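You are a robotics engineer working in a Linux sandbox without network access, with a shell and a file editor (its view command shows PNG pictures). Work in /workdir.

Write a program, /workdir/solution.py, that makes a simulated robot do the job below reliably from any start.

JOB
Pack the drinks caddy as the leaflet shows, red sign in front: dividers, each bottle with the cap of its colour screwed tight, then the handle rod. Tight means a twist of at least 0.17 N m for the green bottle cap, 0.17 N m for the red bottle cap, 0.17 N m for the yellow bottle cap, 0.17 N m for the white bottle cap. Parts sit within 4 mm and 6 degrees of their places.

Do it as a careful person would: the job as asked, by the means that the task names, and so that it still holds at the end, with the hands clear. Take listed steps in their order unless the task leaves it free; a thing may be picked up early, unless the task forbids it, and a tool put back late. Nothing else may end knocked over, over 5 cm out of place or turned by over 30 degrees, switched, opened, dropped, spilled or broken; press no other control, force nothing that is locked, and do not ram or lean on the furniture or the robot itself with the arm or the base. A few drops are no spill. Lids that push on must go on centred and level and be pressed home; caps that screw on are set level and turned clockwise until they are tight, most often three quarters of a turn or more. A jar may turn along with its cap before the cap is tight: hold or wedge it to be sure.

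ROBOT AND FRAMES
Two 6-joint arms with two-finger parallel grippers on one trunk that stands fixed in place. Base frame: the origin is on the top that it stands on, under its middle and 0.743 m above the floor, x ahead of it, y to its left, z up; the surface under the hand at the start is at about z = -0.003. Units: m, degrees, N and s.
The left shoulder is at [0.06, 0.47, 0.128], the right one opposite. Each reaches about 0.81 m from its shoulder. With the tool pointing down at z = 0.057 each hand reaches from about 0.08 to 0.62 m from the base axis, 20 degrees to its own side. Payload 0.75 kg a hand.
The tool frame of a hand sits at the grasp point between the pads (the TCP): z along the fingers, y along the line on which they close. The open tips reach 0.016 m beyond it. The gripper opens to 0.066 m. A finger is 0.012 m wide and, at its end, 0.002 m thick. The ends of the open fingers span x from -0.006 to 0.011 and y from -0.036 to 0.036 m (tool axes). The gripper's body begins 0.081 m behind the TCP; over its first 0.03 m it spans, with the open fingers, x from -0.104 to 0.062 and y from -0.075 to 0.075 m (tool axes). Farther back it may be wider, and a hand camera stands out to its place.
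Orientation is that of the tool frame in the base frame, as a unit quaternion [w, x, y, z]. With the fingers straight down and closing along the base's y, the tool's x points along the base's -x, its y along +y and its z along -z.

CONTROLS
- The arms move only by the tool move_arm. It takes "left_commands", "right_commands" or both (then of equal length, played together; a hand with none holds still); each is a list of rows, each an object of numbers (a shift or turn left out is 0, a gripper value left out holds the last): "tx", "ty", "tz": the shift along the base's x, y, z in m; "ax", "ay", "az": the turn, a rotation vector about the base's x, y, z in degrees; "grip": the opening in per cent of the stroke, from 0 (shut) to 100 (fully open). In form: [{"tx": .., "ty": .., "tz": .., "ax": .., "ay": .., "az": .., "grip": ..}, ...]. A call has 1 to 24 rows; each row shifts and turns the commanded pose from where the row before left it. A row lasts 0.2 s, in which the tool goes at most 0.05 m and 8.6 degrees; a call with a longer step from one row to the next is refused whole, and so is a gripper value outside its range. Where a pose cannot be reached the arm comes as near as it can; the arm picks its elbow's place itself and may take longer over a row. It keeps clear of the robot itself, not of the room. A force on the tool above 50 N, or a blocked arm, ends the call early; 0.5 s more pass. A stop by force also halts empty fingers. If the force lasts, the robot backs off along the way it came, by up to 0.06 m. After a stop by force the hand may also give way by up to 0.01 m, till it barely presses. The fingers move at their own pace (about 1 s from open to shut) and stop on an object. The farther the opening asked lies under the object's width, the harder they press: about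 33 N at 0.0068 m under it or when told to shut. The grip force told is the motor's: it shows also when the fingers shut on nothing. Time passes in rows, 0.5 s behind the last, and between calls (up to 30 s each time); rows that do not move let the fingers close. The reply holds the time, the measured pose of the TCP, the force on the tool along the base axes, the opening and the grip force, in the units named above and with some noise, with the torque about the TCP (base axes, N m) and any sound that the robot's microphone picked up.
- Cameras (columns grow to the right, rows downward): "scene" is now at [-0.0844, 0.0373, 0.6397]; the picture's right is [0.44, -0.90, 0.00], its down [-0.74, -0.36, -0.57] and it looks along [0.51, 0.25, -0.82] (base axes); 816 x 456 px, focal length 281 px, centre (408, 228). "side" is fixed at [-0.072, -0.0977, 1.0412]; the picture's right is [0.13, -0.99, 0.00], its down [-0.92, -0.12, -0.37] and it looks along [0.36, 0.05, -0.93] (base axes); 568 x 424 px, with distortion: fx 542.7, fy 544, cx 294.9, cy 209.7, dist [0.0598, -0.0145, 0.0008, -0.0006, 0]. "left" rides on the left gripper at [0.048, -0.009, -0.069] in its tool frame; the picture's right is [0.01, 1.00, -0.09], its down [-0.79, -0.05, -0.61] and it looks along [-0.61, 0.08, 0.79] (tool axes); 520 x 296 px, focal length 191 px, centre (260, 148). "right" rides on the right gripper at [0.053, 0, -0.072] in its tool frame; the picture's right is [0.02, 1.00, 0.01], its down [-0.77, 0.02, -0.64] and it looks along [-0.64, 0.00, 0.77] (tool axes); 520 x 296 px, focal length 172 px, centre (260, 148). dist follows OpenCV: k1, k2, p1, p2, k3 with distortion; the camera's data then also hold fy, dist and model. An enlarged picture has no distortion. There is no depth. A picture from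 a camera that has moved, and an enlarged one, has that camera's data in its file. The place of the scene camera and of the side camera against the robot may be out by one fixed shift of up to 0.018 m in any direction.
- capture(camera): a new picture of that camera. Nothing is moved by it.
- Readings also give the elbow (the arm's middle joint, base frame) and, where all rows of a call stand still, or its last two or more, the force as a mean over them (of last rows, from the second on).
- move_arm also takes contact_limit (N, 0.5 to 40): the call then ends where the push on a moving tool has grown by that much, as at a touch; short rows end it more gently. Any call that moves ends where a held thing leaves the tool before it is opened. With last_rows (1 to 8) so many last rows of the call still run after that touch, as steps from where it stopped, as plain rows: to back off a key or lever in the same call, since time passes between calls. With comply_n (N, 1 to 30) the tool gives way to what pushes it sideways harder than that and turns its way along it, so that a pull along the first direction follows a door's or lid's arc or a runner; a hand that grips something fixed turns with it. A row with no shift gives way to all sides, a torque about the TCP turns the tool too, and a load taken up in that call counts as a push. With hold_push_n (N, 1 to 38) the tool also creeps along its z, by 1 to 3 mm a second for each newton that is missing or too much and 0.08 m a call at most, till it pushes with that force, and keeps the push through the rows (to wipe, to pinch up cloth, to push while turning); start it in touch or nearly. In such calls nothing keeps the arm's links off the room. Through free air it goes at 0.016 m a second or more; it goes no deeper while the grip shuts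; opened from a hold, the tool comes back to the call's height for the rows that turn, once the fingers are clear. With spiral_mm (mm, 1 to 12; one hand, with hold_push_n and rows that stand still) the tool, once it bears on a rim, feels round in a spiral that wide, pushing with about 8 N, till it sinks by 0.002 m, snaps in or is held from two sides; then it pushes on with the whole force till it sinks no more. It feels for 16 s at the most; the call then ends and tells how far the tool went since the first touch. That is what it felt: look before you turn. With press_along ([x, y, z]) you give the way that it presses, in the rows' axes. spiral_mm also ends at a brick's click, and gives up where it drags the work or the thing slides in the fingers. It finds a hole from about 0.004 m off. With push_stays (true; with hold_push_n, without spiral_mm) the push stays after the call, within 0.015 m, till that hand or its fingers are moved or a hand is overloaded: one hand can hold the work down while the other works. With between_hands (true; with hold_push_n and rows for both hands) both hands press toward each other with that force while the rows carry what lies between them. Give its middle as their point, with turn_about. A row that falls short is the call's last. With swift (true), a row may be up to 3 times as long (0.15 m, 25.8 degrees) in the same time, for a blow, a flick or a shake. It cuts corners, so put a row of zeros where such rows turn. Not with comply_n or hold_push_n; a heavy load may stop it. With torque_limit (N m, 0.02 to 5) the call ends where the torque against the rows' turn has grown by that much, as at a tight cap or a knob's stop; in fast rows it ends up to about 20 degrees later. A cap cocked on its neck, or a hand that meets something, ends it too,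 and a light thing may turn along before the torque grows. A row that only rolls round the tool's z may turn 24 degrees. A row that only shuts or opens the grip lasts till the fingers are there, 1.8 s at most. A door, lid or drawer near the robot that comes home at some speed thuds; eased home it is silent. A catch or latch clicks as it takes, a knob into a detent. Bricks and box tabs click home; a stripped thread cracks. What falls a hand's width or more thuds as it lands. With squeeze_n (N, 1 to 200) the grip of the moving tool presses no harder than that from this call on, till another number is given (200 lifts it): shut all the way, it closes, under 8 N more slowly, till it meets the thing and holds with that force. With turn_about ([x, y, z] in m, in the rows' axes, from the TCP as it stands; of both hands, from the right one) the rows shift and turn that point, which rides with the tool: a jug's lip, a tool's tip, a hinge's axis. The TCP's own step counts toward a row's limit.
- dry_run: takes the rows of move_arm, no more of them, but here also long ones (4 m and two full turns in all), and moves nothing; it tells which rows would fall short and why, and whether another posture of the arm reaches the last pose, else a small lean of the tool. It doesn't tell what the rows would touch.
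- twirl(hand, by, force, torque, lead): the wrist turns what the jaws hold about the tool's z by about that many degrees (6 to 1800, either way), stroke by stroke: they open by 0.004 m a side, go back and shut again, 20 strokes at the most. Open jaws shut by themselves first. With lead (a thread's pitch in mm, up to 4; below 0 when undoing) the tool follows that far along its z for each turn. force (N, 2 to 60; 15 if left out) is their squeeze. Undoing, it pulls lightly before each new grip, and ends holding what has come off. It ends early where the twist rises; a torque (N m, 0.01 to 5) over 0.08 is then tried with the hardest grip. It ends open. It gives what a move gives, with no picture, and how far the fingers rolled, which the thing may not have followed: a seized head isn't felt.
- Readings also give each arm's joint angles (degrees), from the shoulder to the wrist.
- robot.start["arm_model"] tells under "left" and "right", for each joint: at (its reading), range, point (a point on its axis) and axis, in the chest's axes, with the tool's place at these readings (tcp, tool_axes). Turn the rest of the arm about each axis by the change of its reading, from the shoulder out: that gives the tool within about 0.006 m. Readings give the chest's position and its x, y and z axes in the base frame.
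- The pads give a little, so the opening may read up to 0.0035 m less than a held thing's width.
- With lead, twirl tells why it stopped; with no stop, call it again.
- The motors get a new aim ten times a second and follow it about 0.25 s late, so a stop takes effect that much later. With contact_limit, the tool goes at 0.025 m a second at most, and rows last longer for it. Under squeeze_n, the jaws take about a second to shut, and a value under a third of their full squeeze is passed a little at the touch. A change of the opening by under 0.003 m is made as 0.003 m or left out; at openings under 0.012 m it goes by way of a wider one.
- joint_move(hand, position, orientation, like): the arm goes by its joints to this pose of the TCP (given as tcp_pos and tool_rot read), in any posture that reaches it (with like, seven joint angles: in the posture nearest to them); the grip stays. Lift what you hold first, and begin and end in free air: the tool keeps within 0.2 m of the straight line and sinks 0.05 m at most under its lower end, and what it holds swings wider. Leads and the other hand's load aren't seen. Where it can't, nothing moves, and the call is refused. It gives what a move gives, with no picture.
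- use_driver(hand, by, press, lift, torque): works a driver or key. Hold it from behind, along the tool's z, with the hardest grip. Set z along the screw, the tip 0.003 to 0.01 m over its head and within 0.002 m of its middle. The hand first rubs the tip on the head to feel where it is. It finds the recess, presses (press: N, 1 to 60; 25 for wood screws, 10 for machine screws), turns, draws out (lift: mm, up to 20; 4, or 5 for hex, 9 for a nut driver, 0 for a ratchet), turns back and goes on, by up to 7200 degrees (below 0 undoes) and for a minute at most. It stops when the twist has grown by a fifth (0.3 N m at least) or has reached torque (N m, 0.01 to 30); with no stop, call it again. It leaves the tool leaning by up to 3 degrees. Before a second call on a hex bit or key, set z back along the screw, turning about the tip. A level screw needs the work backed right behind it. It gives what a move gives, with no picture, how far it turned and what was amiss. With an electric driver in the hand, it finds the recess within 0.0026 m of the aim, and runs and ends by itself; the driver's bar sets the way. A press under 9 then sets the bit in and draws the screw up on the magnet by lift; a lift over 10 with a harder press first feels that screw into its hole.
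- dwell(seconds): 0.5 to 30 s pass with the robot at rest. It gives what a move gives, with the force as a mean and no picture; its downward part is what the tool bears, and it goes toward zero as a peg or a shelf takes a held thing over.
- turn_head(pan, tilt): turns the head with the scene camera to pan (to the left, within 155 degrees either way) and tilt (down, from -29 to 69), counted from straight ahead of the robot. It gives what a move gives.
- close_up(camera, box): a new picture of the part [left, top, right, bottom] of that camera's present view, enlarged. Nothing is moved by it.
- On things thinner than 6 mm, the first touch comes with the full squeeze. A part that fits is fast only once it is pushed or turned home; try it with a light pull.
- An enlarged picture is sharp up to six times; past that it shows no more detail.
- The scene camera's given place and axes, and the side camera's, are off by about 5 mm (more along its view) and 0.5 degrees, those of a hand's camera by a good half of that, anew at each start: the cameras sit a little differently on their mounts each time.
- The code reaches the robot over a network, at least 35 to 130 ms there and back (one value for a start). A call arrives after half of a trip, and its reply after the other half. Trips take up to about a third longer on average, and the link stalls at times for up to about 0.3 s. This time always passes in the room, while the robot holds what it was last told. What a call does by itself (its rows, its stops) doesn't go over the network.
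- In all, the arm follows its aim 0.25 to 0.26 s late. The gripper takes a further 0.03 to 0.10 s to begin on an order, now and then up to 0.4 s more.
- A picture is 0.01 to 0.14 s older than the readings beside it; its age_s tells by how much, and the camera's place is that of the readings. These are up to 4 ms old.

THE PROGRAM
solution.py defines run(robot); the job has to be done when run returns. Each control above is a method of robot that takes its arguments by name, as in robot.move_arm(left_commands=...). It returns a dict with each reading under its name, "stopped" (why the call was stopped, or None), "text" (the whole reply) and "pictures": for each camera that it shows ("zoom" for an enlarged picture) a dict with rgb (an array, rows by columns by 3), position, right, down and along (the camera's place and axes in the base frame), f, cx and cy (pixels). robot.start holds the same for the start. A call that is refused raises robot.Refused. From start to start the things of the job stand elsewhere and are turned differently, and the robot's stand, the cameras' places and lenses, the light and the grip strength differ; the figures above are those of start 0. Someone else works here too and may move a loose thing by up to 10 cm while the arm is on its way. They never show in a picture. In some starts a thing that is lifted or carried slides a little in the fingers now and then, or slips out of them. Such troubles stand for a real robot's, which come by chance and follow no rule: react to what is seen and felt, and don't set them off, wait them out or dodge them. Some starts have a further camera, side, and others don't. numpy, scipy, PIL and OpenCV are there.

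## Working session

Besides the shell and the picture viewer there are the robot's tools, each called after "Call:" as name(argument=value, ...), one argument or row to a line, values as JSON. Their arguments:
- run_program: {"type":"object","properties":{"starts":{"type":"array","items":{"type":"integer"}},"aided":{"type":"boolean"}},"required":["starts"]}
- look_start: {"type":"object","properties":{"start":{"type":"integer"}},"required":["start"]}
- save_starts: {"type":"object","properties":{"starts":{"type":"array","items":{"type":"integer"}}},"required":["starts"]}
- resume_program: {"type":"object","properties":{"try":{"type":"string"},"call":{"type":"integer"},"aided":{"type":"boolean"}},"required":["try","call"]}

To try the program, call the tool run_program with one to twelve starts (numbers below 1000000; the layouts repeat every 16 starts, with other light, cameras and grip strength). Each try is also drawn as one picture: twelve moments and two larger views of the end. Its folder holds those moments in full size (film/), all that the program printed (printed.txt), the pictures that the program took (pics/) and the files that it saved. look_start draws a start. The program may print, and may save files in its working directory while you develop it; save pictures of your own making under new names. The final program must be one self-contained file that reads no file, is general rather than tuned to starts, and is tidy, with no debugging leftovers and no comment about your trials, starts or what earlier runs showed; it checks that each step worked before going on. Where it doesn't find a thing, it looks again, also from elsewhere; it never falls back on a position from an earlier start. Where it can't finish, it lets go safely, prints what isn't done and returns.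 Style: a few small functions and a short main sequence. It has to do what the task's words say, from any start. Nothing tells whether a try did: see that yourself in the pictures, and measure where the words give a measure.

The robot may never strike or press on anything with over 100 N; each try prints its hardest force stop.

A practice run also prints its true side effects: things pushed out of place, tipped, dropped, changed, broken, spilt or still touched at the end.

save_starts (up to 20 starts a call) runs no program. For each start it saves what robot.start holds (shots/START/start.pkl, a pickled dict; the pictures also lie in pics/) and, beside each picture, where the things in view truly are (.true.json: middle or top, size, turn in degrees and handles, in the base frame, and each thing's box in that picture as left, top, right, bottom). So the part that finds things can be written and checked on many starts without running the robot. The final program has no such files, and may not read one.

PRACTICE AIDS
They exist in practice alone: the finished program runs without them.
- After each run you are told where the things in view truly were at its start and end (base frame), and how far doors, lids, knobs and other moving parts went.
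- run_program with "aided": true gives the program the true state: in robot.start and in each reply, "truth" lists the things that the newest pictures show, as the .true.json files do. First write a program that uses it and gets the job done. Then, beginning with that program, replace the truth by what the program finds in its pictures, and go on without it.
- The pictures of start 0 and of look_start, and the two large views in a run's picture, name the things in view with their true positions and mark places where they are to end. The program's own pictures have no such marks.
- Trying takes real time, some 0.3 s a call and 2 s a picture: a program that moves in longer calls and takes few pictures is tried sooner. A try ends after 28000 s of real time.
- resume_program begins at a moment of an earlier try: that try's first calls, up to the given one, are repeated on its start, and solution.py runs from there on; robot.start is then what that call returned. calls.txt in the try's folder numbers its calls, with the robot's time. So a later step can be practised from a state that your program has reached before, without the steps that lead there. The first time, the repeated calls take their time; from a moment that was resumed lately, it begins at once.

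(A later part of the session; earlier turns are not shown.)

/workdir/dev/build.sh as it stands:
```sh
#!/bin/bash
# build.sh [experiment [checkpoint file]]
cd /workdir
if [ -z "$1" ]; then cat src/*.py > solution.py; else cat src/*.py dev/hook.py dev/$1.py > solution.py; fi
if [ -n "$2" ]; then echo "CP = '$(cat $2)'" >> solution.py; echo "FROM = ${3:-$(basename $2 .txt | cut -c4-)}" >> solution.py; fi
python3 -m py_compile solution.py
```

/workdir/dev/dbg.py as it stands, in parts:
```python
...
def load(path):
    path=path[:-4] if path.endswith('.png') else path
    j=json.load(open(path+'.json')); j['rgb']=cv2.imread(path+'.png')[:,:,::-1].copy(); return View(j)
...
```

View /workdir/w/m.png

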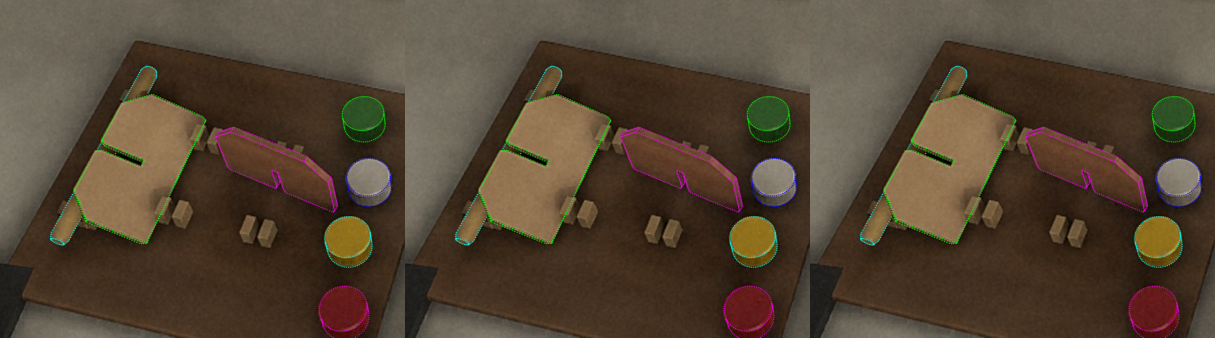

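```bash
cd /workdir && sed -n 70,80p runs/040_start34/calls.txt | tr '\n' ';'; dev/build.sh e10; export OMP_NUM_THREADS=1; python3 dev/mock.py 2 > /tmp/a.txt 2>&1 & python3 dev/mock.py 7 > /tmp/b.txt 2>&1; wait; cat /tmp/a.txt /tmp/b.txt | cut -c1-600
python3 -c "
import pickle; open('w/cp_99.txt','w').write(pickle.load(open('runs/040_start34/k012.pkl','rb'))['after'])"; dev/build.sh e10 w/cp_99.txt 1; echo "TO = 2" >> solution.py
```

```text
70 87.6 s move_arm;71 88.6 s move_arm;72 89.6 s move_arm;73 90.9 s move_arm;74 91.9 s move_arm;75 93.2 s move_arm;76 95.8 s move_arm;77 97.2 s move_arm;78 97.2 s close_up;79 97.5 s close_up;80 101.9 s move_arm;2 calls 1068 {('right', None, 'yellow cap'): (3.0, 680)} []
7 calls 1065 {('left', None, 'yellow bottle'): (3.4, 630), ('right', None, 'yellow cap'): (2.0, 680)} []
```

Call:
resume_program(
  try="040_start34",
  call=76,
  aided=true,
)

```text
start 34: the program ran to its end; ended at 219 s after 114 calls; force stops 0; side effects: none; picture: runs/041_start34/film.png
truly, at the start (base frame, m): drinks caddy middle [0.189, -0.062, 0.089], turned -85.0 degrees; long pale divider middle [0.262, 0.282, 0.034], turned 177.0 degrees; short dark divider middle [0.264, 0.192, 0.034], turned 74.0 degrees; cane juice bottle middle [0.369, -0.019, 0.058], turned -98.0 degrees; rose drink bottle middle [0.411, -0.107, 0.058], turned -123.0 degrees; turmeric drink bottle middle [0.43, -0.035, 0.058], turned 15.0 degrees; coconut milk bottle middle [0.351, -0.1, 0.058], turned -97.0 degrees; handle rod middle [0.268, 0.336, 0.018], turned 175.0 degrees; green bottle cap middle [0.336, 0.138, 0.01], turned 173.0 degrees; red bottle cap middle [0.164, 0.118, 0.01], turned -10.0 degrees; yellow bottle cap middle [0.221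, 0.127, 0.01], turned 142.0 degrees; white bottle cap middle [0.275, 0.122, 0.01], turned -66.0 degrees; divider board middle [0.258, 0.23, 0.004], turned -5.0 degrees; bottle tray middle [0.396, -0.064, -0.003], turned -97.0 degrees; packed snack box middle [0.594, 0.236, 0.213], turned -81.0 degrees; packed snack box middle [0.604, 0.236, 0.162], turned -83.0 degrees
truly, at the end (base frame, m): drinks caddy middle [0.19, -0.036, 0.089], turned -90.0 degrees; long pale divider middle [0.19, -0.037, 0.031], turned -90.0 degrees; short dark divider middle [0.264, 0.192, 0.034], turned 74.0 degrees; cane juice bottle middle [0.369, -0.019, 0.058], turned -98.0 degrees; rose drink bottle middle [0.411, -0.107, 0.058], turned -123.0 degrees; turmeric drink bottle middle [0.43, -0.035, 0.058], turned 15.0 degrees; coconut milk bottle middle [0.351, -0.1, 0.058], turned -97.0 degrees; handle rod middle [0.268, 0.336, 0.018], turned 175.0 degrees; green bottle cap middle [0.336, 0.139, 0.01], turned 173.0 degrees; red bottle cap middle [0.164, 0.119, 0.01], turned -10.0 degrees; yellow bottle cap middle [0.221, 0.127, 0.01], turned 142.0 degrees; white bottle cap middle [0.275, 0.122, 0.01], turned -66.0 degrees; divider board middle [0.258, 0.231, 0.004], turned -5.0 degrees
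```

```bash
cd /workdir && grep -v ^choose runs/041_start34/log.txt | cut -c1-200 | sed -n '1,20p'; grep -c "feed False" runs/041_start34/log.txt; grep Trouble runs/041_start34/log.txt
```

```text
#65 v1 look left long divider 0.46  corr [ 0.41 -0.1   0.2 ] [-0.2   0.13 -0.15] 1s
#67 v2 look left long divider 0.34 ALL0.56  corr [ 0.03 -0.14 -1.14] [-0.08  0.01  0.1 ] 1s
Trouble: the long divider is not as expected.
#73 v3 caddy [184.09 -38.93  -9.72] -89.4 moved [0.03 0.13 0.05] [ 0.08 -0.04  0.02] ([0.189, -0.036, 0.089], -89.0)
locate [('long divider', True)] True  8s
#76 v5 look left long divider 0.70  corr [1.2  2.89 1.12] [-0.02 -1.28  0.01] 1s
#78 v6 look left long divider 0.69  corr [-0.15 -0.12 -0.92] [ 0.07 -0.41 -0.25] 1s
   #84 feed False 0.4,10.6,-25.1 F2.5 | 0.9,7.3,-20.2 F3.3 | 1.4,5.9,-14.5 F3.1 | 0.9,4.3,-8.5 F3.7 | -0.0,2.4,-4.1 F7.5 | -0.7,2.8,-3.4 F26.8 turn [ 0.4   0.86 -0.47]
   #85 MOVED rod 1 1 0 0 3
grip 55.8
   #86 MOVED rod -1 -1 0 0 -3
#93 v8 look left caddy 0.60 load 0.63 est [-129.64  109.76  194.71   87.83] true [-126.27  100.22  196.     88.  ] tilt 44 corr [ 2.84 -5.55 -0.23] [-1.45  4.67 -1.73] 2s
#96 v9 look right long divider 0.82  corr [-0.94  0.7   1.74] [-0.54  2.21  0.56] 1s
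#98 v10 look right long divider 0.79  corr [ 0.87 -0.03 -1.87] [-0.01  0.01 -0.25] 1s
   #103 feed True -3.1,17.2,-16.8 F1.0 | -0.6,14.3,-12.1 F2.5 | -0.4,9.8,-7.4 F3.3 | -1.6,4.2,-5.0 F2.0 | -0.7,0.6,0.4 F3.5 turn [ 0.21 -0.21 -0.12]
grip 3.7
#116 v12 look right caddy 0.69 load 0.76 est [ 29.99  54.34 170.75  44.35] true [ 27.92  52.52 169.    45.  ] tilt 2 corr [-1.28 -4.33 -0.06] [ 1.29 -1.29  0.03] 1s
   #122 feed True -25.2,15.0,-23.6 F-1.7 | -21.9,9.9,-15.9 F-1.4 | -15.6,6.6,-10.9 F-1.2 | -9.2,1.1,-9.7 F2.1 | -4.0,1.1,-3.0 F0.6 | -0.7,0.6,0.3 F0.7 turn [0.14 0.22 0.05]
#124 v14 look right caddy 0.69 load 0.80 est [ 11.17  27.63 147.53  44.72] true [ 10.47  26.82 146.    45.  ] tilt 2 corr [0.28 0.44 0.13] [-0.25 -0.1  -0.28] 1s
   #128 feed True -17.9,7.3,-13.5 F1.7 | -12.3,5.6,-7.5 F0.8 | -6.9,2.3,-4.4 F1.7 | 0.6,-0.2,-0.3 F0.9 turn [ 0.01  0.11 -0.07]
1
Trouble: the long divider is not as expected.
```

```bash
cd /workdir && cat dev/build.sh && wc -l src/* && ls tries 2>/dev/null | tail -5; ls
```

```text
#!/bin/bash
# build.sh [experiment [checkpoint file]]
cd /workdir
if [ -z "$1" ]; then cat src/*.py > solution.py; else cat src/*.py dev/hook.py dev/$1.py > solution.py; fi
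if [ -n "$2" ]; then echo "CP = '$(cat $2)'" >> solution.py; echo "FROM = ${3:-$(basename $2 .txt | cut -c4-)}" >> solution.py; fi
python3 -m py_compile solution.py
  111 src/a_geometry.py
  194 src/b_shapes.py
  234 src/c_vision.py
  217 src/d_arm.py
  175 src/e_finding.py
   97 src/f_planning.py
  294 src/g_handling.py
  349 src/h_job.py
 1671 total
__pycache__
dev
pics
runs
shots
solution.py
src
start0
w
```

```bash
cd /workdir && cat src/h_job.py
```

```text
# ---------------------------------------------------------------- the job

CELLS = {"green": (-30.5, -26.3), "red": (30.5, -26.3), "yellow": (-30.5, 26.3), "white": (30.5, 26.3)}
FREE_SPOTS = ((0.3, -0.25), (0.06, 0.15))
OFFER = pose((0.29, 0.12, 0.16), rot(45, 0, 0))
BOTTLE_WIDTHS, NECK_WIDTH = (40, 50), 26
CAP_WIDTH, CAP_LOOSE, CAP_HOME = 35.0, 115.5, 109.0
SNUG, TIGHT, UNWEDGE = 0.14, 0.32, 11
STUCK = [pose((0, 0, z * MM)) for z in range(9, 30, 5)]


def in_caddy(rig, point, yaw=0):
    return Placed(rig.caddy.at(point, rot(0, 0, yaw)), rig.caddy)


def above(place, height, yaw=0):
    return Placed(nudged(place.seat, (0, 0, height), (0, 0, yaw)), place.carrier)


def cell(rig, bottle, yaw=0):
    return in_caddy(rig, (*CELLS[bottle.name.split()[0]], FLOOR), yaw)


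def prepare(rig):
    for arm in rig.arms:
        rig.calibrate(arm)
        arm.move(raised(arm.T, 0.04))
        park(rig, arm)
    rig.aim_head(8, 56)
    survey(rig, [rig.caddy])
    gauge(rig)
    with suppress(Trouble):
        survey(rig, rig.parts.values())
    rig.back = max(part.T[0, 3] for part in rig.known()) + 0.05


def astray(caddy, distance, angle):
    shift, turn = gap(caddy.T, CADDY_SPOT)
    return bool(caddy.carrier) or norm(shift[:2]) > distance * MM or norm(turn) > angle


def turn_to_front(rig, caddy):
    """Stand the caddy where both arms reach it, with its sign to the robot. With bottles in it, it is slid."""
    if not astray(caddy, 10, 3):
        return
    spot, height = Placed(raised(CADDY_SPOT, rig.table)), 40 * (len(rig.packed()) < 4)
    grasps = [(grasp(caddy, (x, 0, HOLE_Z - 11), azimuth, 0), 0) for x in (-POST_X, POST_X) for azimuth in (-90, 90)]
    arms = sorted((arm for arm in rig.arms if arm.load in (None, caddy)), key=lambda arm: -choose(rig, [arm], caddy, grasps, [spot], 23)[0])
    arm, _ = pick(rig, arms, caddy, grasps, [spot], 9)
    for axes in ((0, 0, 1), (1, 1, 1)):
        arm.reach(nudged(arm.T, gap(caddy.T, raised(spot.T, height * MM))[0] * axes), 0.012)
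    arm.move(holding(arm, spot, height))
    advance(rig, arm, spot, 15, -6)
    release(arm, wider=26)
    caddy.T = spot.T
    park(rig, arm)
    find_caddy(rig)
    face_sign(rig.view(caddy.bounds(60)), caddy)
    if astray(caddy, 15, 5):
        raise Trouble("the caddy does not face the front")


def hand_over(rig, divider, grasps, places):
    """The left hand takes a fallen divider between its slot and one end, and holds its top edge out to the right hand."""
    giver, end, slot = rig.left, divider.shape.corners[:, 0].max(), 39 if divider.shape is LONG else 17
    holds = [(grasp(divider, (e * (end + 3) / 2, 0, slot), azimuth, tilt) @ pose((0, 0, -4 * MM)), 0)
             for e in (-1, 1) for azimuth in (-90, 90) for tilt in (-90, 90)]
    _, offer = pick(rig, [giver], divider, holds, [Placed(OFFER @ pose(R=rot(0, 0, yaw))) for yaw in (0, 180)], end - 3, 6)
    lift(rig, giver)
    travel(rig, giver, holding(giver, offer))
    look(rig, giver, rig.caddy, 80, witness=True)
    side = np.sign(divider.local(giver.T[:3, 3])[0])
    pick(rig, [rig.right], divider, [(hold, bonus) for hold, bonus in grasps
                                     if side * apply(hold, PINCH)[0] < -0.015 and side * hold[0, 2] > -0.3], places, 5, 13)
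    giver.load, rig.right.origin = None, free_spots(rig)[0]
    release(giver, wider=4)
    park(rig, giver)


def insert_divider(rig, divider):
    """The long divider only just fits between the posts: it comes in at an angle and is turned there."""
    long = divider.shape is LONG
    places = [in_caddy(rig, (0, 0, FLOOR + 24 * long), yaw + 90 * (not long)) for yaw in (0, 180)]
    grasps = [(grasp(divider, (x, 0, DIVIDER_TOP - 9), azimuth, tilt), -(0.003 if long else 0.01) * abs(x) - 0.002 * abs(tilt))
              for x in (-30, -24, -18, -13, 13, 18, 24, 30) for azimuth in (0, 180) for tilt in range(-36, 37, 4)]
    if divider.fallen() and (held_width(rig, divider) > 20 if divider.carrier else choose(rig, rig.arms, divider, grasps, places, 19)[0] < 0.2):
        hand_over(rig, divider, grasps, places)
    arm, place = pick(rig, rig.arms, divider, grasps, places, 5)
    lift(rig, arm)
    mouth = above(place, RIB_TOP * divider.scale * MM - place.seat[2, 3])
    turns = {e: [holding(arm, above(mouth, 0, yaw * e), 40) for yaw in (45, 30, 15)] for e in (-1, 1)}
    side = max(turns, key=lambda e: min(*clearances(rig, turns[e][0], 5, divider), *(50 * arm.slack(T) for T in turns[e])))
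    bring(rig, arm, above(mouth, 0, 45 * side * long), 44)
    for yaw, short in ((30, 38), (21, 32), (12, 26), (3, 21)) if long else ():
        advance(rig, arm, above(mouth, 0, yaw * side), short)
    enter(rig, arm, mouth, asides=(0, 0, 0.7, -0.7, 0, 1.3, -1.3, 0))
    if seat(rig, arm, place, 10, (4, 6, 8) if long else (4, 36, 40)) > 8:
        divider.aliases = STUCK
    divider.height = place.seat[2, 3] = FLOOR * divider.scale * MM
    divider.T = place.T
    if any(offset(rig, arm, divider, place) > (4, 4, 5)):
        raise Trouble(f"the {divider.name} is not down in its slots")


def free_spots(rig, posture=np.eye(4)):
    return [Placed(pose((*spot, rig.table), rot(0, 0, yaw)) @ posture) for spot in FREE_SPOTS for yaw in range(0, 360, 30)]


def put_aside(rig, bottle, grasps, spots, widths):
    arm, spot = pick(rig, rig.arms[::-1], bottle, grasps, spots, widths)
    lift(rig, arm)
    set_down(rig, arm, spot)
    bottle.T = spot.T


def stand_up(rig, bottle):
    """Stand a fallen bottle up. If its neck points the wrong way for that, it is first laid down neck outward."""
    grasps = [(grasp(bottle, (0, 0, 68), azimuth, side * tilt), 0)
              for azimuth in range(0, 360, 90) for side in (-1, 1) for tilt in range(45, 121, 6)]
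    if not bottle.carrier and choose(rig, rig.arms, bottle, grasps, free_spots(rig), STROKE - 4)[0] < 0.3:
        corners = bottle.bounds()
        lying = nudged(bottle.T, -np.r_[corners.mean(0)[:2], corners[:, 2].min()])
        outward = [spot for spot in free_spots(rig, lying) if spot.T[1, 2] * np.sign(spot.T[1, 3]) > 0.7]
        put_aside(rig, bottle, grasps, outward, BOTTLE_WIDTHS)
    put_aside(rig, bottle, grasps, free_spots(rig), BOTTLE_WIDTHS)


def insert_bottle(rig, bottle):
    """A bottle that the wrist cannot turn to fit its cell in one go is stood aside first."""
    places = [cell(rig, bottle, yaw) for yaw in (0, 180)]
    grasps = [(grasp(bottle, (0, 0, 122), azimuth, tilt), -0.004 * abs(tilt))
              for azimuth in range(0, 360, 15) for tilt in (-45, -30, -15, 0, 15, 30)]
    if bottle.fallen() or held_width(rig, bottle) > NECK_WIDTH + 6:
        stand_up(rig, bottle)
    if not bottle.carrier and choose(rig, [rig.right], bottle, grasps, places, 40)[0] < 0.5:
        put_aside(rig, bottle, grasps, free_spots(rig), NECK_WIDTH)
    arm, place = pick(rig, rig.arms[::-1], bottle, grasps, places, NECK_WIDTH)
    recheck(rig, BOTTLE)
    lift(rig, arm)
    mouth = above(place, DIVIDER_TOP * bottle.scale * MM)
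    bring(rig, arm, mouth, 30)
    enter(rig, arm, mouth)
    seat(rig, arm, place, 8)
    if any(offset(rig, arm, bottle, place) > (8, 6, 20)):
        raise Trouble(f"the {bottle.name} is not down in its cell")


def set_on(rig, cap):
    bottle = rig.parts[cap.name.replace("cap", "bottle")]
    places = [Placed(bottle.at((0, 0, CAP_LOOSE), rot(0, 0, yaw)), bottle) for yaw in range(0, 360, 15)]
    grasps = [(grasp(cap, (0, 0, 13), azimuth, tilt), -0.006 * abs(tilt))
              for azimuth in range(0, 360, 30) for tilt in (-30, -15, 0, 15, 30)]
    arm, place = pick(rig, rig.arms, cap, grasps, places, CAP_WIDTH)
    lift(rig, arm)
    bring(rig, arm, place, 44)
    enter(rig, arm, above(place, (NECK_TOP - CAP_LOOSE) * cap.scale * MM), 4.5)
    seat(rig, arm, place, 8, (4, 4, 5))
    if any(offset(rig, arm, cap, place) > (6, 7, 90)):
        raise Trouble(f"the {cap.name} does not sit on its bottle")


def twist_grasps(bottle):
    """Grasps of a bottle by its cap, in the middle of the turn that the caddy's post leaves to the hand."""
    azimuth = -30 * np.sign(bottle.seat[0, 3] * bottle.seat[1, 3]) - heading(bottle.seat)
    return [(grasp(bottle, (0, 0, CAP_HOME + 16), azimuth + half, 0) @ pose((1.5 * MM, 0, 0)), 0) for half in (0, 180)]


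def stroke(arm, cap, twists):
    """Turn a cap clockwise by 40 degrees at most, noting the twists, and let go. Returns whether it is tight.

    A twist that lasts once the fingers are open comes from something that the hand has met.
    Under a tight cap the bottle has wedged itself in its cell, and is turned back.
    """
    turned, tight, opening = 0, False, CAP_WIDTH * cap.scale + 7
    clasp(arm, cap, CAP_WIDTH)
    while turned < 40 and not tight:
        step = min(2.5 if max(twists[-4:]) > SNUG or max(twists[-16:]) > 1.5 * SNUG else 10, 40 - turned)
        twists.append(arm.roll(step))
        turned += step
        tight = twists[-1] > TIGHT - 0.03 and np.mean([arm.roll(0) for _ in range(3)]) > TIGHT
    arm.grip(opening)
    if tight and arm.roll(0) < TIGHT / 2:
        clasp(arm, cap, CAP_WIDTH)
        if arm.roll(-UNWEDGE) > -SNUG:
            return True
        turned -= UNWEDGE
        arm.grip(opening)
    arm.roll(-turned)
    return False


@contextmanager
def braced(rig):
    """The left hand holds the caddy by a post. It comes in level, with its wrist bent up, to leave room above."""
    arm, caddy = rig.left, rig.caddy
    hold = grasp(caddy, (-POST_X - 2.5, 0, 92), 0, -80)
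    gate = raised(along(caddy.T @ hold, -0.09), 0.04)
    for other in rig.arms:
        park(rig, other)
    try:
        arm.swing(gate, -55)
        reach_round(rig, [arm], caddy, [(hold, 0)], [caddy], 48)
        clasp(arm, caddy, 31)
        arm.bracing = True
        yield
    finally:
        arm.bracing = False
        release(arm)
        arm.reach(gate)
        arm.swing(lookout(rig, arm), 80)
        park(rig, arm)


def screw_tight(rig, cap):
    """Stroke by stroke, the hand is kept upright and eased over the middle of the cell."""
    arm, bottle, twists = rig.right, cap.carrier, [0]
    with braced(rig):
        _, hold, _ = reach_round(rig, [arm], bottle, twist_grasps(bottle), [bottle], CAP_WIDTH * cap.scale + 9)
        to_middle = gap(bottle.T, cell(rig, bottle).T)[0] * (1, 1, 0)
        arm.roll(-20)
        for n in range(32):
            arm.settle(nudged(bottle.T @ hold, capped(to_middle, 0.4 * n * MM), (0, 0, 20)), 1.5)
            if stroke(arm, cap, twists):
                break
            cap.stand(max(cap.height - 0.33 * MM, CAP_HOME * cap.scale * MM))
        else:
            raise Trouble(f"the {cap.name} does not get tight")
        release(arm, wider=12)
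        bottle.T, cap.seat[:2, 3] = nudged(bottle.T, to_middle), 0
        behold(rig, arm, bottle, 35)


def straighten(rig, bottle):
    """Lift a bottle just off the floor to the middle of its cell. If it lands aside, the next aim makes up for that."""
    arm, place, aim = rig.right, cell(rig, bottle, 180 * round(heading(bottle.seat) / 180)), np.zeros(2)
    for n, tolerance in enumerate((2, 2.2, 2.5, 2.8, 3.2)):
        if all(offset(rig, arm, bottle, place) < (tolerance, 6, 1.5 * tolerance)):
            return
        aim += capped(0.5 * (place.seat - bottle.seat)[:2, 3], 1.5 * MM * bool(n))
        pick(rig, [arm], bottle, twist_grasps(bottle), [bottle], CAP_WIDTH, 12)
        try:
            align(rig, arm, Placed(nudged(place.seat, (*aim, (arm.origin.seat - place.seat)[2, 3] + 3 * MM)), rig.caddy))
        finally:
            release(arm, rig.caddy, 12)
    raise Trouble(f"the {bottle.name} stands askew")


def rod_grasps(rod, x):
    return [(grasp(rod, (x, 0, 1), 0, tilt), -0.01 * abs(tilt + 10)) for tilt in range(-30, 21, 10)]


def ring_mouth(rig, x):
    return in_caddy(rig, (x - 4.5 - ROD_END, 0, HOLE_Z))


def hang_in_ring(rig, rod):
    """Feed the rod through the left ring till it balances there."""
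    mouth, place, grasps = ring_mouth(rig, -POST_X), in_caddy(rig, (-POST_X, 0, HOLE_Z)), rod_grasps(rod, -24)
    if not rod.carrier:
        roll = np.degrees(np.arcsin(rod.T[2, 1]))
        rod.T = max((rod.T @ pose(R=rot(-roll, 0, 0) @ rot(0, 0, yaw)) for yaw in (0, 180)),
                    key=lambda T: sum(ease(rig, rig.left, T @ hold, 28, rod) for hold, _ in grasps))
    arm, _ = pick(rig, [rig.left], rod, grasps, [place], 14)
    lift(rig, arm)
    bring(rig, arm, mouth, 40)
    try:
        enter(rig, arm, mouth)
        if not all(goes_in(rig, arm, place, short) for short in (62, 42, 21, 0)):
            raise Trouble("the rod sticks in its ring")
    except Trouble:
        withdraw(arm, mouth, 30)
        raise
    release(arm, rig.caddy)


def insert_rod(rig, rod):
    """Once the rod hangs in one ring, it is taken between the posts and fed through the other."""
    if rod.carrier is not rig.caddy:
        hang_in_ring(rig, rod)
    mouth, place = ring_mouth(rig, POST_X), in_caddy(rig, (0, 0, HOLE_Z - 1))
    arm, _ = pick(rig, rig.arms, rod, rod_grasps(rod, 33), [place], 14)
    try:
        advance(rig, arm, mouth, 28)
        enter(rig, arm, mouth)
        align(rig, arm, place)
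    finally:
        release(arm, rig.caddy)
    if offset(rig, arm, rod, place)[0] > 2.5:
        raise Trouble("the rod is not centred")


STEPS = [(turn_to_front, "caddy"), (insert_divider, "long divider"), (insert_divider, "short divider"),
         *((step, f"{colour} {kind}") for step, kind in ((insert_bottle, "bottle"), (set_on, "cap"),
                                                         (screw_tight, "cap"), (straighten, "bottle")) for colour in CELLS),
         (insert_rod, "rod")]


def recover(rig):
    """Draw the hands back, with what they still hold, and find the caddy again."""
    for arm in rig.arms:
        if arm.load and arm.opening < 1:
            arm.load.known = False
            release(arm)
        if arm.load:
            arm.reach(raised(arm.T, 0.02))
        elif not arm.wide_open():
            release(arm, wider=6)
            park(rig, arm)
    if rig.caddy.known and not rig.caddy.carrier:
        find_caddy(rig)


def attempt(rig, step, part, tries=5):
    rig.behind = CELLS.get(part.name.split()[0], (0, 0))[1] > 0 and step is not screw_tight
    for rig.retries in range(tries):
        try:
            if rig.retries:
                recover(rig)
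            survey(rig, [rig.caddy, part])
            if astray(rig.caddy, 25, 10) and rig.rod.carrier is not rig.caddy:
                turn_to_front(rig, rig.caddy)
            return step(rig, part)
        except (Trouble, rig.robot.Refused) as trouble:
            print(f"Trouble: {trouble}.")
    raise Trouble(f"giving up on the {part.name}")


def clear_hands(rig):
    """Put back what is still held, and take both hands aside."""
    for arm in rig.arms:
        with suppress(Trouble, rig.robot.Refused):
            if arm.load:
                set_down(rig, arm, arm.origin)
            elif not arm.wide_open():
                release(arm, wider=6)
            park(rig, arm)


def run(robot):
    rig, steps = Rig(robot), list(STEPS)
    try:
        prepare(rig)
        while steps:
            step, name = steps[0]
            attempt(rig, step, rig.parts[name])
            del steps[0]
    except (Trouble, robot.Refused) as trouble:
        print(f"Stopped: {trouble}. Not done:", ", ".join(f"{step.__name__.replace('_', ' ')} ({name})" for step, name in steps))
    clear_hands(rig)
```

```bash
cd /workdir && cat dev/hook.py dev/e10.py && cat dev/s.sh dev/b.sh && nproc && df -h . | tail -1
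```

```text
# ---- development only
import pickle, time, os
np.set_printoptions(precision=2, suppress=True, linewidth=170)
_n = [0]
def show(tag, view, bodies, others=()):
    k = 1.5 if view.size[0] < 600 else 1.0
    im = cv2.resize(view.rgb[:, :, ::-1].copy(), None, fx=k, fy=k, interpolation=cv2.INTER_CUBIC)
    for n, b in enumerate(bodies):
        for p in view.project(b.world(b.shape.points[view.edges(b, [*bodies, *others])])):
            cv2.circle(im, tuple(np.int32(((p + 0.5) * k - 0.5) * 16)), 11, [(255, 0, 0), (0, 255, 0), (255, 0, 255), (255, 255, 0)][n % 4], -1, cv2.LINE_AA, 4)
    _n[0] += 1
    cv2.putText(im, f'{_n[0]} {tag}', (5, 18), 0, 0.6, (0, 255, 255), 2)
    cv2.imwrite(f'v{_n[0]:03d}_{tag}.jpg', im, [cv2.IMWRITE_JPEG_QUALITY, 88])
def G(A, B):
    s, t = gap(A, B); return f'{s*1000} {t}'
def TR(rig): return {t['name']: t for t in rig.state.get('truth', [])}
NAMES = {'caddy': ('drinks caddy', CADDY), 'long divider': ('long pale divider', LONG), 'short divider': ('short dark divider', SHORT), 'rod': ('handle rod', ROD),
         **{f'{c} cap': (f'{c} bottle cap', CAP) for c in ('green', 'red', 'yellow', 'white')},
         **{f'{c} bottle': (f'{n} bottle', BOTTLE) for c, n in (('green', 'cane juice'), ('red', 'rose drink'), ('yellow', 'turmeric drink'), ('white', 'coconut milk'))}}
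def true_bodies(truth, s=None):
    T = {t['name']: t for t in truth}; out = {}
    s = s or T['drinks caddy']['size'][2] / 0.1953
    for n, (tn, sh) in NAMES.items():
        if tn in T:
            t = T[tn]; z = t['centre'][2] if n == 'rod' else t['foot_top_z'][0]
            out[n] = Body(n, sh, pose((*t['centre'][:2], z), rot(0, 0, t['yaw'])), s)
    return out
def rel(rig, b):
    """estimated and true pose of b in the caddy frame (mm, yaw)"""
    T = TR(rig); c = rig.caddy
    e = np.r_[apply(inv(c.T), b.world(b.shape.middle)) * 1000, wrap(heading(b.T) - heading(c.T), 180)]
    t, tc = T.get(NAMES[b.name][0]), T.get('drinks caddy')
    if not t or not tc: return f'est {e}'
    C = pose((*tc['centre'][:2], tc['foot_top_z'][0]), rot(0, 0, tc['yaw']))
    return f"est {e} true {np.r_[apply(inv(C), t['centre']) * 1000, wrap(t['yaw'] - tc['yaw'], 180)]} tilt {t['tilt']}"
def trace_calls():
    g = globals()
    logf = open('log.txt', 'w'); import builtins
    g['say'] = builtins.print
    g['print'] = lambda *a, **k: builtins.print(*a, file=logf, flush=True)
    _locate = g['locate']
    def locate(rig, view, wanted, least):
        t0 = time.time(); T0 = wanted[0].T; was = wanted[0].known; r = _locate(rig, view, wanted, least)
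        print('RELOCATE' if was else 'locate', [(p.name, p.known) for p in wanted], r, G(T0, wanted[0].T) if was else '', f'{time.time() - t0:.0f}s'); return r
    _resolve = g['resolve']
    def resolve(views, body, others):
        T0 = body.T; _resolve(views, body, others)
        if norm(gap(T0, body.T)[0]) > 0.003 or norm(gap(T0, body.T)[1]) > 5: print('ALIAS', body.name, G(T0, body.T))
    g['resolve'] = resolve
    _travel = g['travel']
    def travel(*a):
        t0 = time.process_time(); _travel(*a)
        if time.process_time() - t0 > 8: print(f'SLOW travel {time.process_time() - t0:.0f}')
    g['travel'] = travel
    _settle = Arm.settle
    def settle(self, goal, within):
        n = self.rig.n; m = np.round(np.r_[self.miss(goal)], 1); _settle(self, goal, within)
        if self.rig.n > n: print(f'settle {self.rig.n - n}', np.round(self.miss(goal)[0], 1), *(['from', m] if within > 1 else []))
    Arm.settle = settle
    g['locate'] = locate
    _find = g['find_missing']
    def find_missing(rig, view, least):
        _find(rig, view, least); show('find', view, rig.known())
    g['find_missing'] = find_missing
    _view = Rig.view
    def view(self, points, arm=None):
        v = _view(self, points, arm); self.recent = (getattr(self, 'recent', []) + [v])[-2:]; return v
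    Rig.view = view
    _call = Rig.call
    def call(self, control, **k):
        self.n = getattr(self, 'n', 0) + 1
        try: r = _call(self, control, **k)
        except Trouble as t: print(f'   #{self.n} STOP'); raise
        if control == 'close_up': self.shots = getattr(self, 'shots', [])[-3:] + [{**r['pictures']['zoom'], 'rgb': cv2.imencode('.png', np.asarray(r['pictures']['zoom']['rgb'], np.uint8))[1]}]
        if r.get('stopped'): print(f'   #{self.n} STOP', r['stopped'])
        for l in r.get('text', '').splitlines():
            if 'sound' in l or 'heard' in l: print(f'   #{self.n} SOUND', l[:100])
        was = self.__dict__.setdefault('was', {}); now = {t['name']: t for t in r.get('truth') or []}
        for name, (tn, _) in NAMES.items():
            if tn in now:
                v = np.r_[np.array(now[tn]['centre']) * 1000, now[tn]['yaw'] * ('cap' not in name), now[tn]['tilt']]
                held = any(self.parts[name].rides(a) for a in self.arms); d = v - was.get(name, v); d[3] = wrap(d[3])
                moved = norm(d[:3]) > 3.5 or abs(d[3]) > (15 if 'bottle' in name else 2.5) or abs(d[4]) > 2.5
                if moved and not held and (not self.parts[name].carrier or abs(d[4]) > 5): print(f'   #{self.n} MOVED {name}', ' '.join(f'{x:.0f}' for x in d))
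                if name == 'caddy': self.just = 'caddy' * bool(moved)
                if moved or held or name not in was or (self.parts[name].carrier and self.__dict__.get('just')): was[name] = v
        return r
    Rig.call = call
    _look = g['look']
    def look(rig, arm, target, *a, **k):
        T0 = arm.T; t0 = time.time(); rig.recent = []; rig.shots = []; before = snapshot(rig)
        s = _look(rig, arm, target, *a, **k)
        if RECORD: pickle.dump(dict(before=before, after=snapshot(rig), shots=rig.shots, args=(arm.name, target.name, a, k), truth=rig.state.get('truth'), share=s['all']), open(f'k{_n[0] + len(rig.recent):03d}.pkl', 'wb'))
        for v in rig.recent: show(target.name.replace(' ', '_'), v, rig.known())
        print(f'#{rig.n} v{_n[0]} look {arm.name} {target.name} {s[target]:.2f}' + (f' ALL{s["all"]:.2f}' if s['all'] < 0.58 else ''), f'load {s[arm.load]:.2f} {rel(rig, arm.load)}' if arm.load else '', 'corr', G(T0, arm.T), f'{time.time() - t0:.0f}s')
        return s
    g['look'] = look
    _fc = g['find_caddy']
    def find_caddy(rig):
        T0 = rig.caddy.T
        try: _fc(rig)
        finally:
            show('head', rig.recent[-1], rig.known()); t = TR(rig).get('drinks caddy')
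            print(f'#{rig.n} v{_n[0]} caddy', rig.caddy.T[:3, 3] * 1000, f'{heading(rig.caddy.T):.1f}', 'moved', G(T0, rig.caddy.T), t and (t['centre'], t['yaw']))
    g['find_caddy'] = find_caddy
    _choose = g['choose']
    def choose(rig, arms, part, *a):
        t0 = time.time(); r = _choose(rig, arms, part, *a)
        if r[1]: print(f'choose {part.name} {r[0]:.2f} {r[1].name} at', apply(r[2], PINCH) * 1000, 'z', r[2][:3, 2], 'x', (r[3].T @ r[2])[:3, 0], f'{time.time() - t0:.1f}s')
        return r
    g['choose'] = choose
    _move = Arm.move
    def move(self, goal, *a, **k):
        far = norm(gap(self.T, goal)[0]) > 0.008
        _move(self, goal, *a, **k)
        if far and VERBOSE: print(f'   #{self.rig.n} move {self.name}', goal[:3, 3] * 1000, 'left', G(self.T, goal), 'F', self.rig.state[self.name + '_ft_force'])
    Arm.move = move
    _roll = Arm.roll
    def roll(self, a):
        m = _roll(self, a)
        if m > 0.12 or m < -0.12: print(f'   roll {a} {m:.2f}')
        return m
    Arm.roll = roll
    _clasp = g['clasp']
    def clasp(arm, part, width):
        try: _clasp(arm, part, width)
        finally:
            if not part.carrier or part.shape is not CAP or abs(arm.opening / part.scale - 34) > 1.5: print(f'grip {arm.opening / part.scale:.1f}')
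    g['clasp'] = clasp
    _feed = Arm.feed
    def feed(self, goal, *a, **k):
        self.steps = []
        r = _feed(self, goal, *a, **k)
        print(f'   #{self.rig.n} feed', r, ' | '.join(self.steps), 'turn', self.miss(goal)[1]); self.steps = None
        return r
    Arm.feed = feed
    _shift = Arm.shift
    def shift(self, *a, **k):
        _shift(self, *a, **k)
        if getattr(self, 'steps', None) is not None:
            import inspect
            g = inspect.currentframe().f_back.f_locals['goal']; m = self.miss(g)[0]; w = inspect.currentframe().f_back.f_locals['way']
            self.steps.append(f'{m[0]:.1f},{m[1]:.1f},{m[2]:.1f} F{-self.reading("ft_force") @ w:.1f}')
    Arm.shift = shift
VERBOSE = False; RECORD = True

import zlib, base64, traceback
def snapshot(rig):
    st = {k: v for k, v in rig.state.items() if k not in ('pictures', 'truth', 'text')}
    st['pictures'] = {k: {**p, 'rgb': np.zeros_like(p['rgb'])} for k, p in rig.state['pictures'].items()}
    d = dict(state=st, back=rig.back, n=rig.n, more=(rig.table, rig.clarity, getattr(rig, 'behind', 0), {k: (p.height, p.aliases) for k, p in rig.parts.items()}), head=rig.head.T, arms=[(a.error, a.camera.seat, a.seen, a.load and a.load.name) for a in rig.arms],
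             parts={k: (p.seat, p.scale, p.known, p.carrier and p.carrier.name) for k, p in rig.parts.items()})
    return base64.b64encode(zlib.compress(pickle.dumps(d))).decode()
def checkpoint(rig, tag):
    open(f'cp_{tag}.txt', 'w').write(snapshot(rig))
    print('CHECKPOINT', tag, rig.n, 'time', rig.state['time_s'])
def restore(robot, text):
    d = pickle.loads(zlib.decompress(base64.b64decode(text)))
    class Rb: start = d['state']
    rig = Rig(Rb); rig.robot = robot; rig.head.T = d['head']; rig.n = d['n']; rig.back = d.get('back', 0.5)
    who = {**rig.parts, 'left': rig.left, 'right': rig.right, None: None}
    for a, (e, c, s, l) in zip(rig.arms, d['arms']):
        a.error, a.camera.seat, a.seen, a.load = e, c, s, who[l]; a.update()
    for k, (seat, scale, known, carrier) in d['parts'].items():
        p = rig.parts[k]; p.seat, p.scale, p.known, p.carrier = seat, scale, known, who[carrier]
    if 'more' in d:
        rig.table, rig.clarity, rig.behind, m = d['more']
        for k, p in rig.parts.items(): p.height, p.aliases = m[k]
    else:
        rig.table = rig.caddy.T[2, 3] * (not rig.caddy.carrier)
        for p in rig.parts.values():
            if p.carrier in rig.parts.values() and p.shape is not ROD: p.aliases, p.height = (), p.seat[2, 3] if p.shape is CAP else FLOOR * p.scale * MM
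    return rig
def guarded(f):
    def run(robot):
        try: f(robot)
        except Exception:
            print(traceback.format_exc()); say(traceback.format_exc()[-300:])
    return run
trace_calls()
_attempt = attempt
def attempt(rig, step, part, *a):
    t0 = time.time(); _attempt(rig, step, part, *a)
    print('DONE', rel(rig, part), f'{time.time() - t0:.0f}s'); checkpoint(rig, f'{STEPS.index((step, part.name)) + 1}')
_clear = clear_hands
def clear_hands(rig):
    _clear(rig); show('end', rig.view(rig.caddy.bounds(40)), [])
_run = run
@guarded
def run(robot):
    if 'CP' not in globals(): return _run(robot)
    rig = restore(robot, CP)
    rig.state.update({k: v for k, v in robot.start.items() if k != 'pictures'})
    for a in rig.arms: a.update()
    try:
        for step, name in STEPS[FROM:globals().get('TO')]: attempt(rig, step, rig.parts[name])
    except Trouble as t: print('Stopped', t)
    clear_hands(rig)
#!/bin/bash
# s.sh RUN : troubles and calls per step
for d in /workdir/runs/$1_start*; do echo -n "== ${d##*_}: "; grep -nE "^(Trouble|Stopped|Trace|CHECKPOINT|SLOW)|SOUND" $d/log.txt | cut -c1-75 | sed -E 's/CHECKPOINT ([0-9]+) ([0-9]+).*/[\1]\2/; s/Trouble: (the )?//' | tr '\n' ' '; echo; done
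#!/bin/bash
# b.sh run_dir [from] [to] : compact log
python3 /workdir/dev/brief.py /workdir/runs/$1/log.txt "${@:2}" | sed 's/v[0-9]*:\.[0-9]*\(\/\.[0-9]*\)\?\(![-0-9,]*t[0-9]*\)\? //g; s/r[0-9.-]*:-\?\.[0-9]* //g; s/ALL0\.5[0-9] //g; s/<settle [^>]*> //g; s/ch[lr][01]\.[0-9]* //g; s/<#\([0-9]*\) v[0-9]* caddy [^>]*> /<#\1 fc> /g; s/DONE est \[[^]]*\] true/DONE/; s/ tilt 0 / /' | cut -c1-${W:-700}
2
/dev/vda        252G  6.5G   75G   8% /
```

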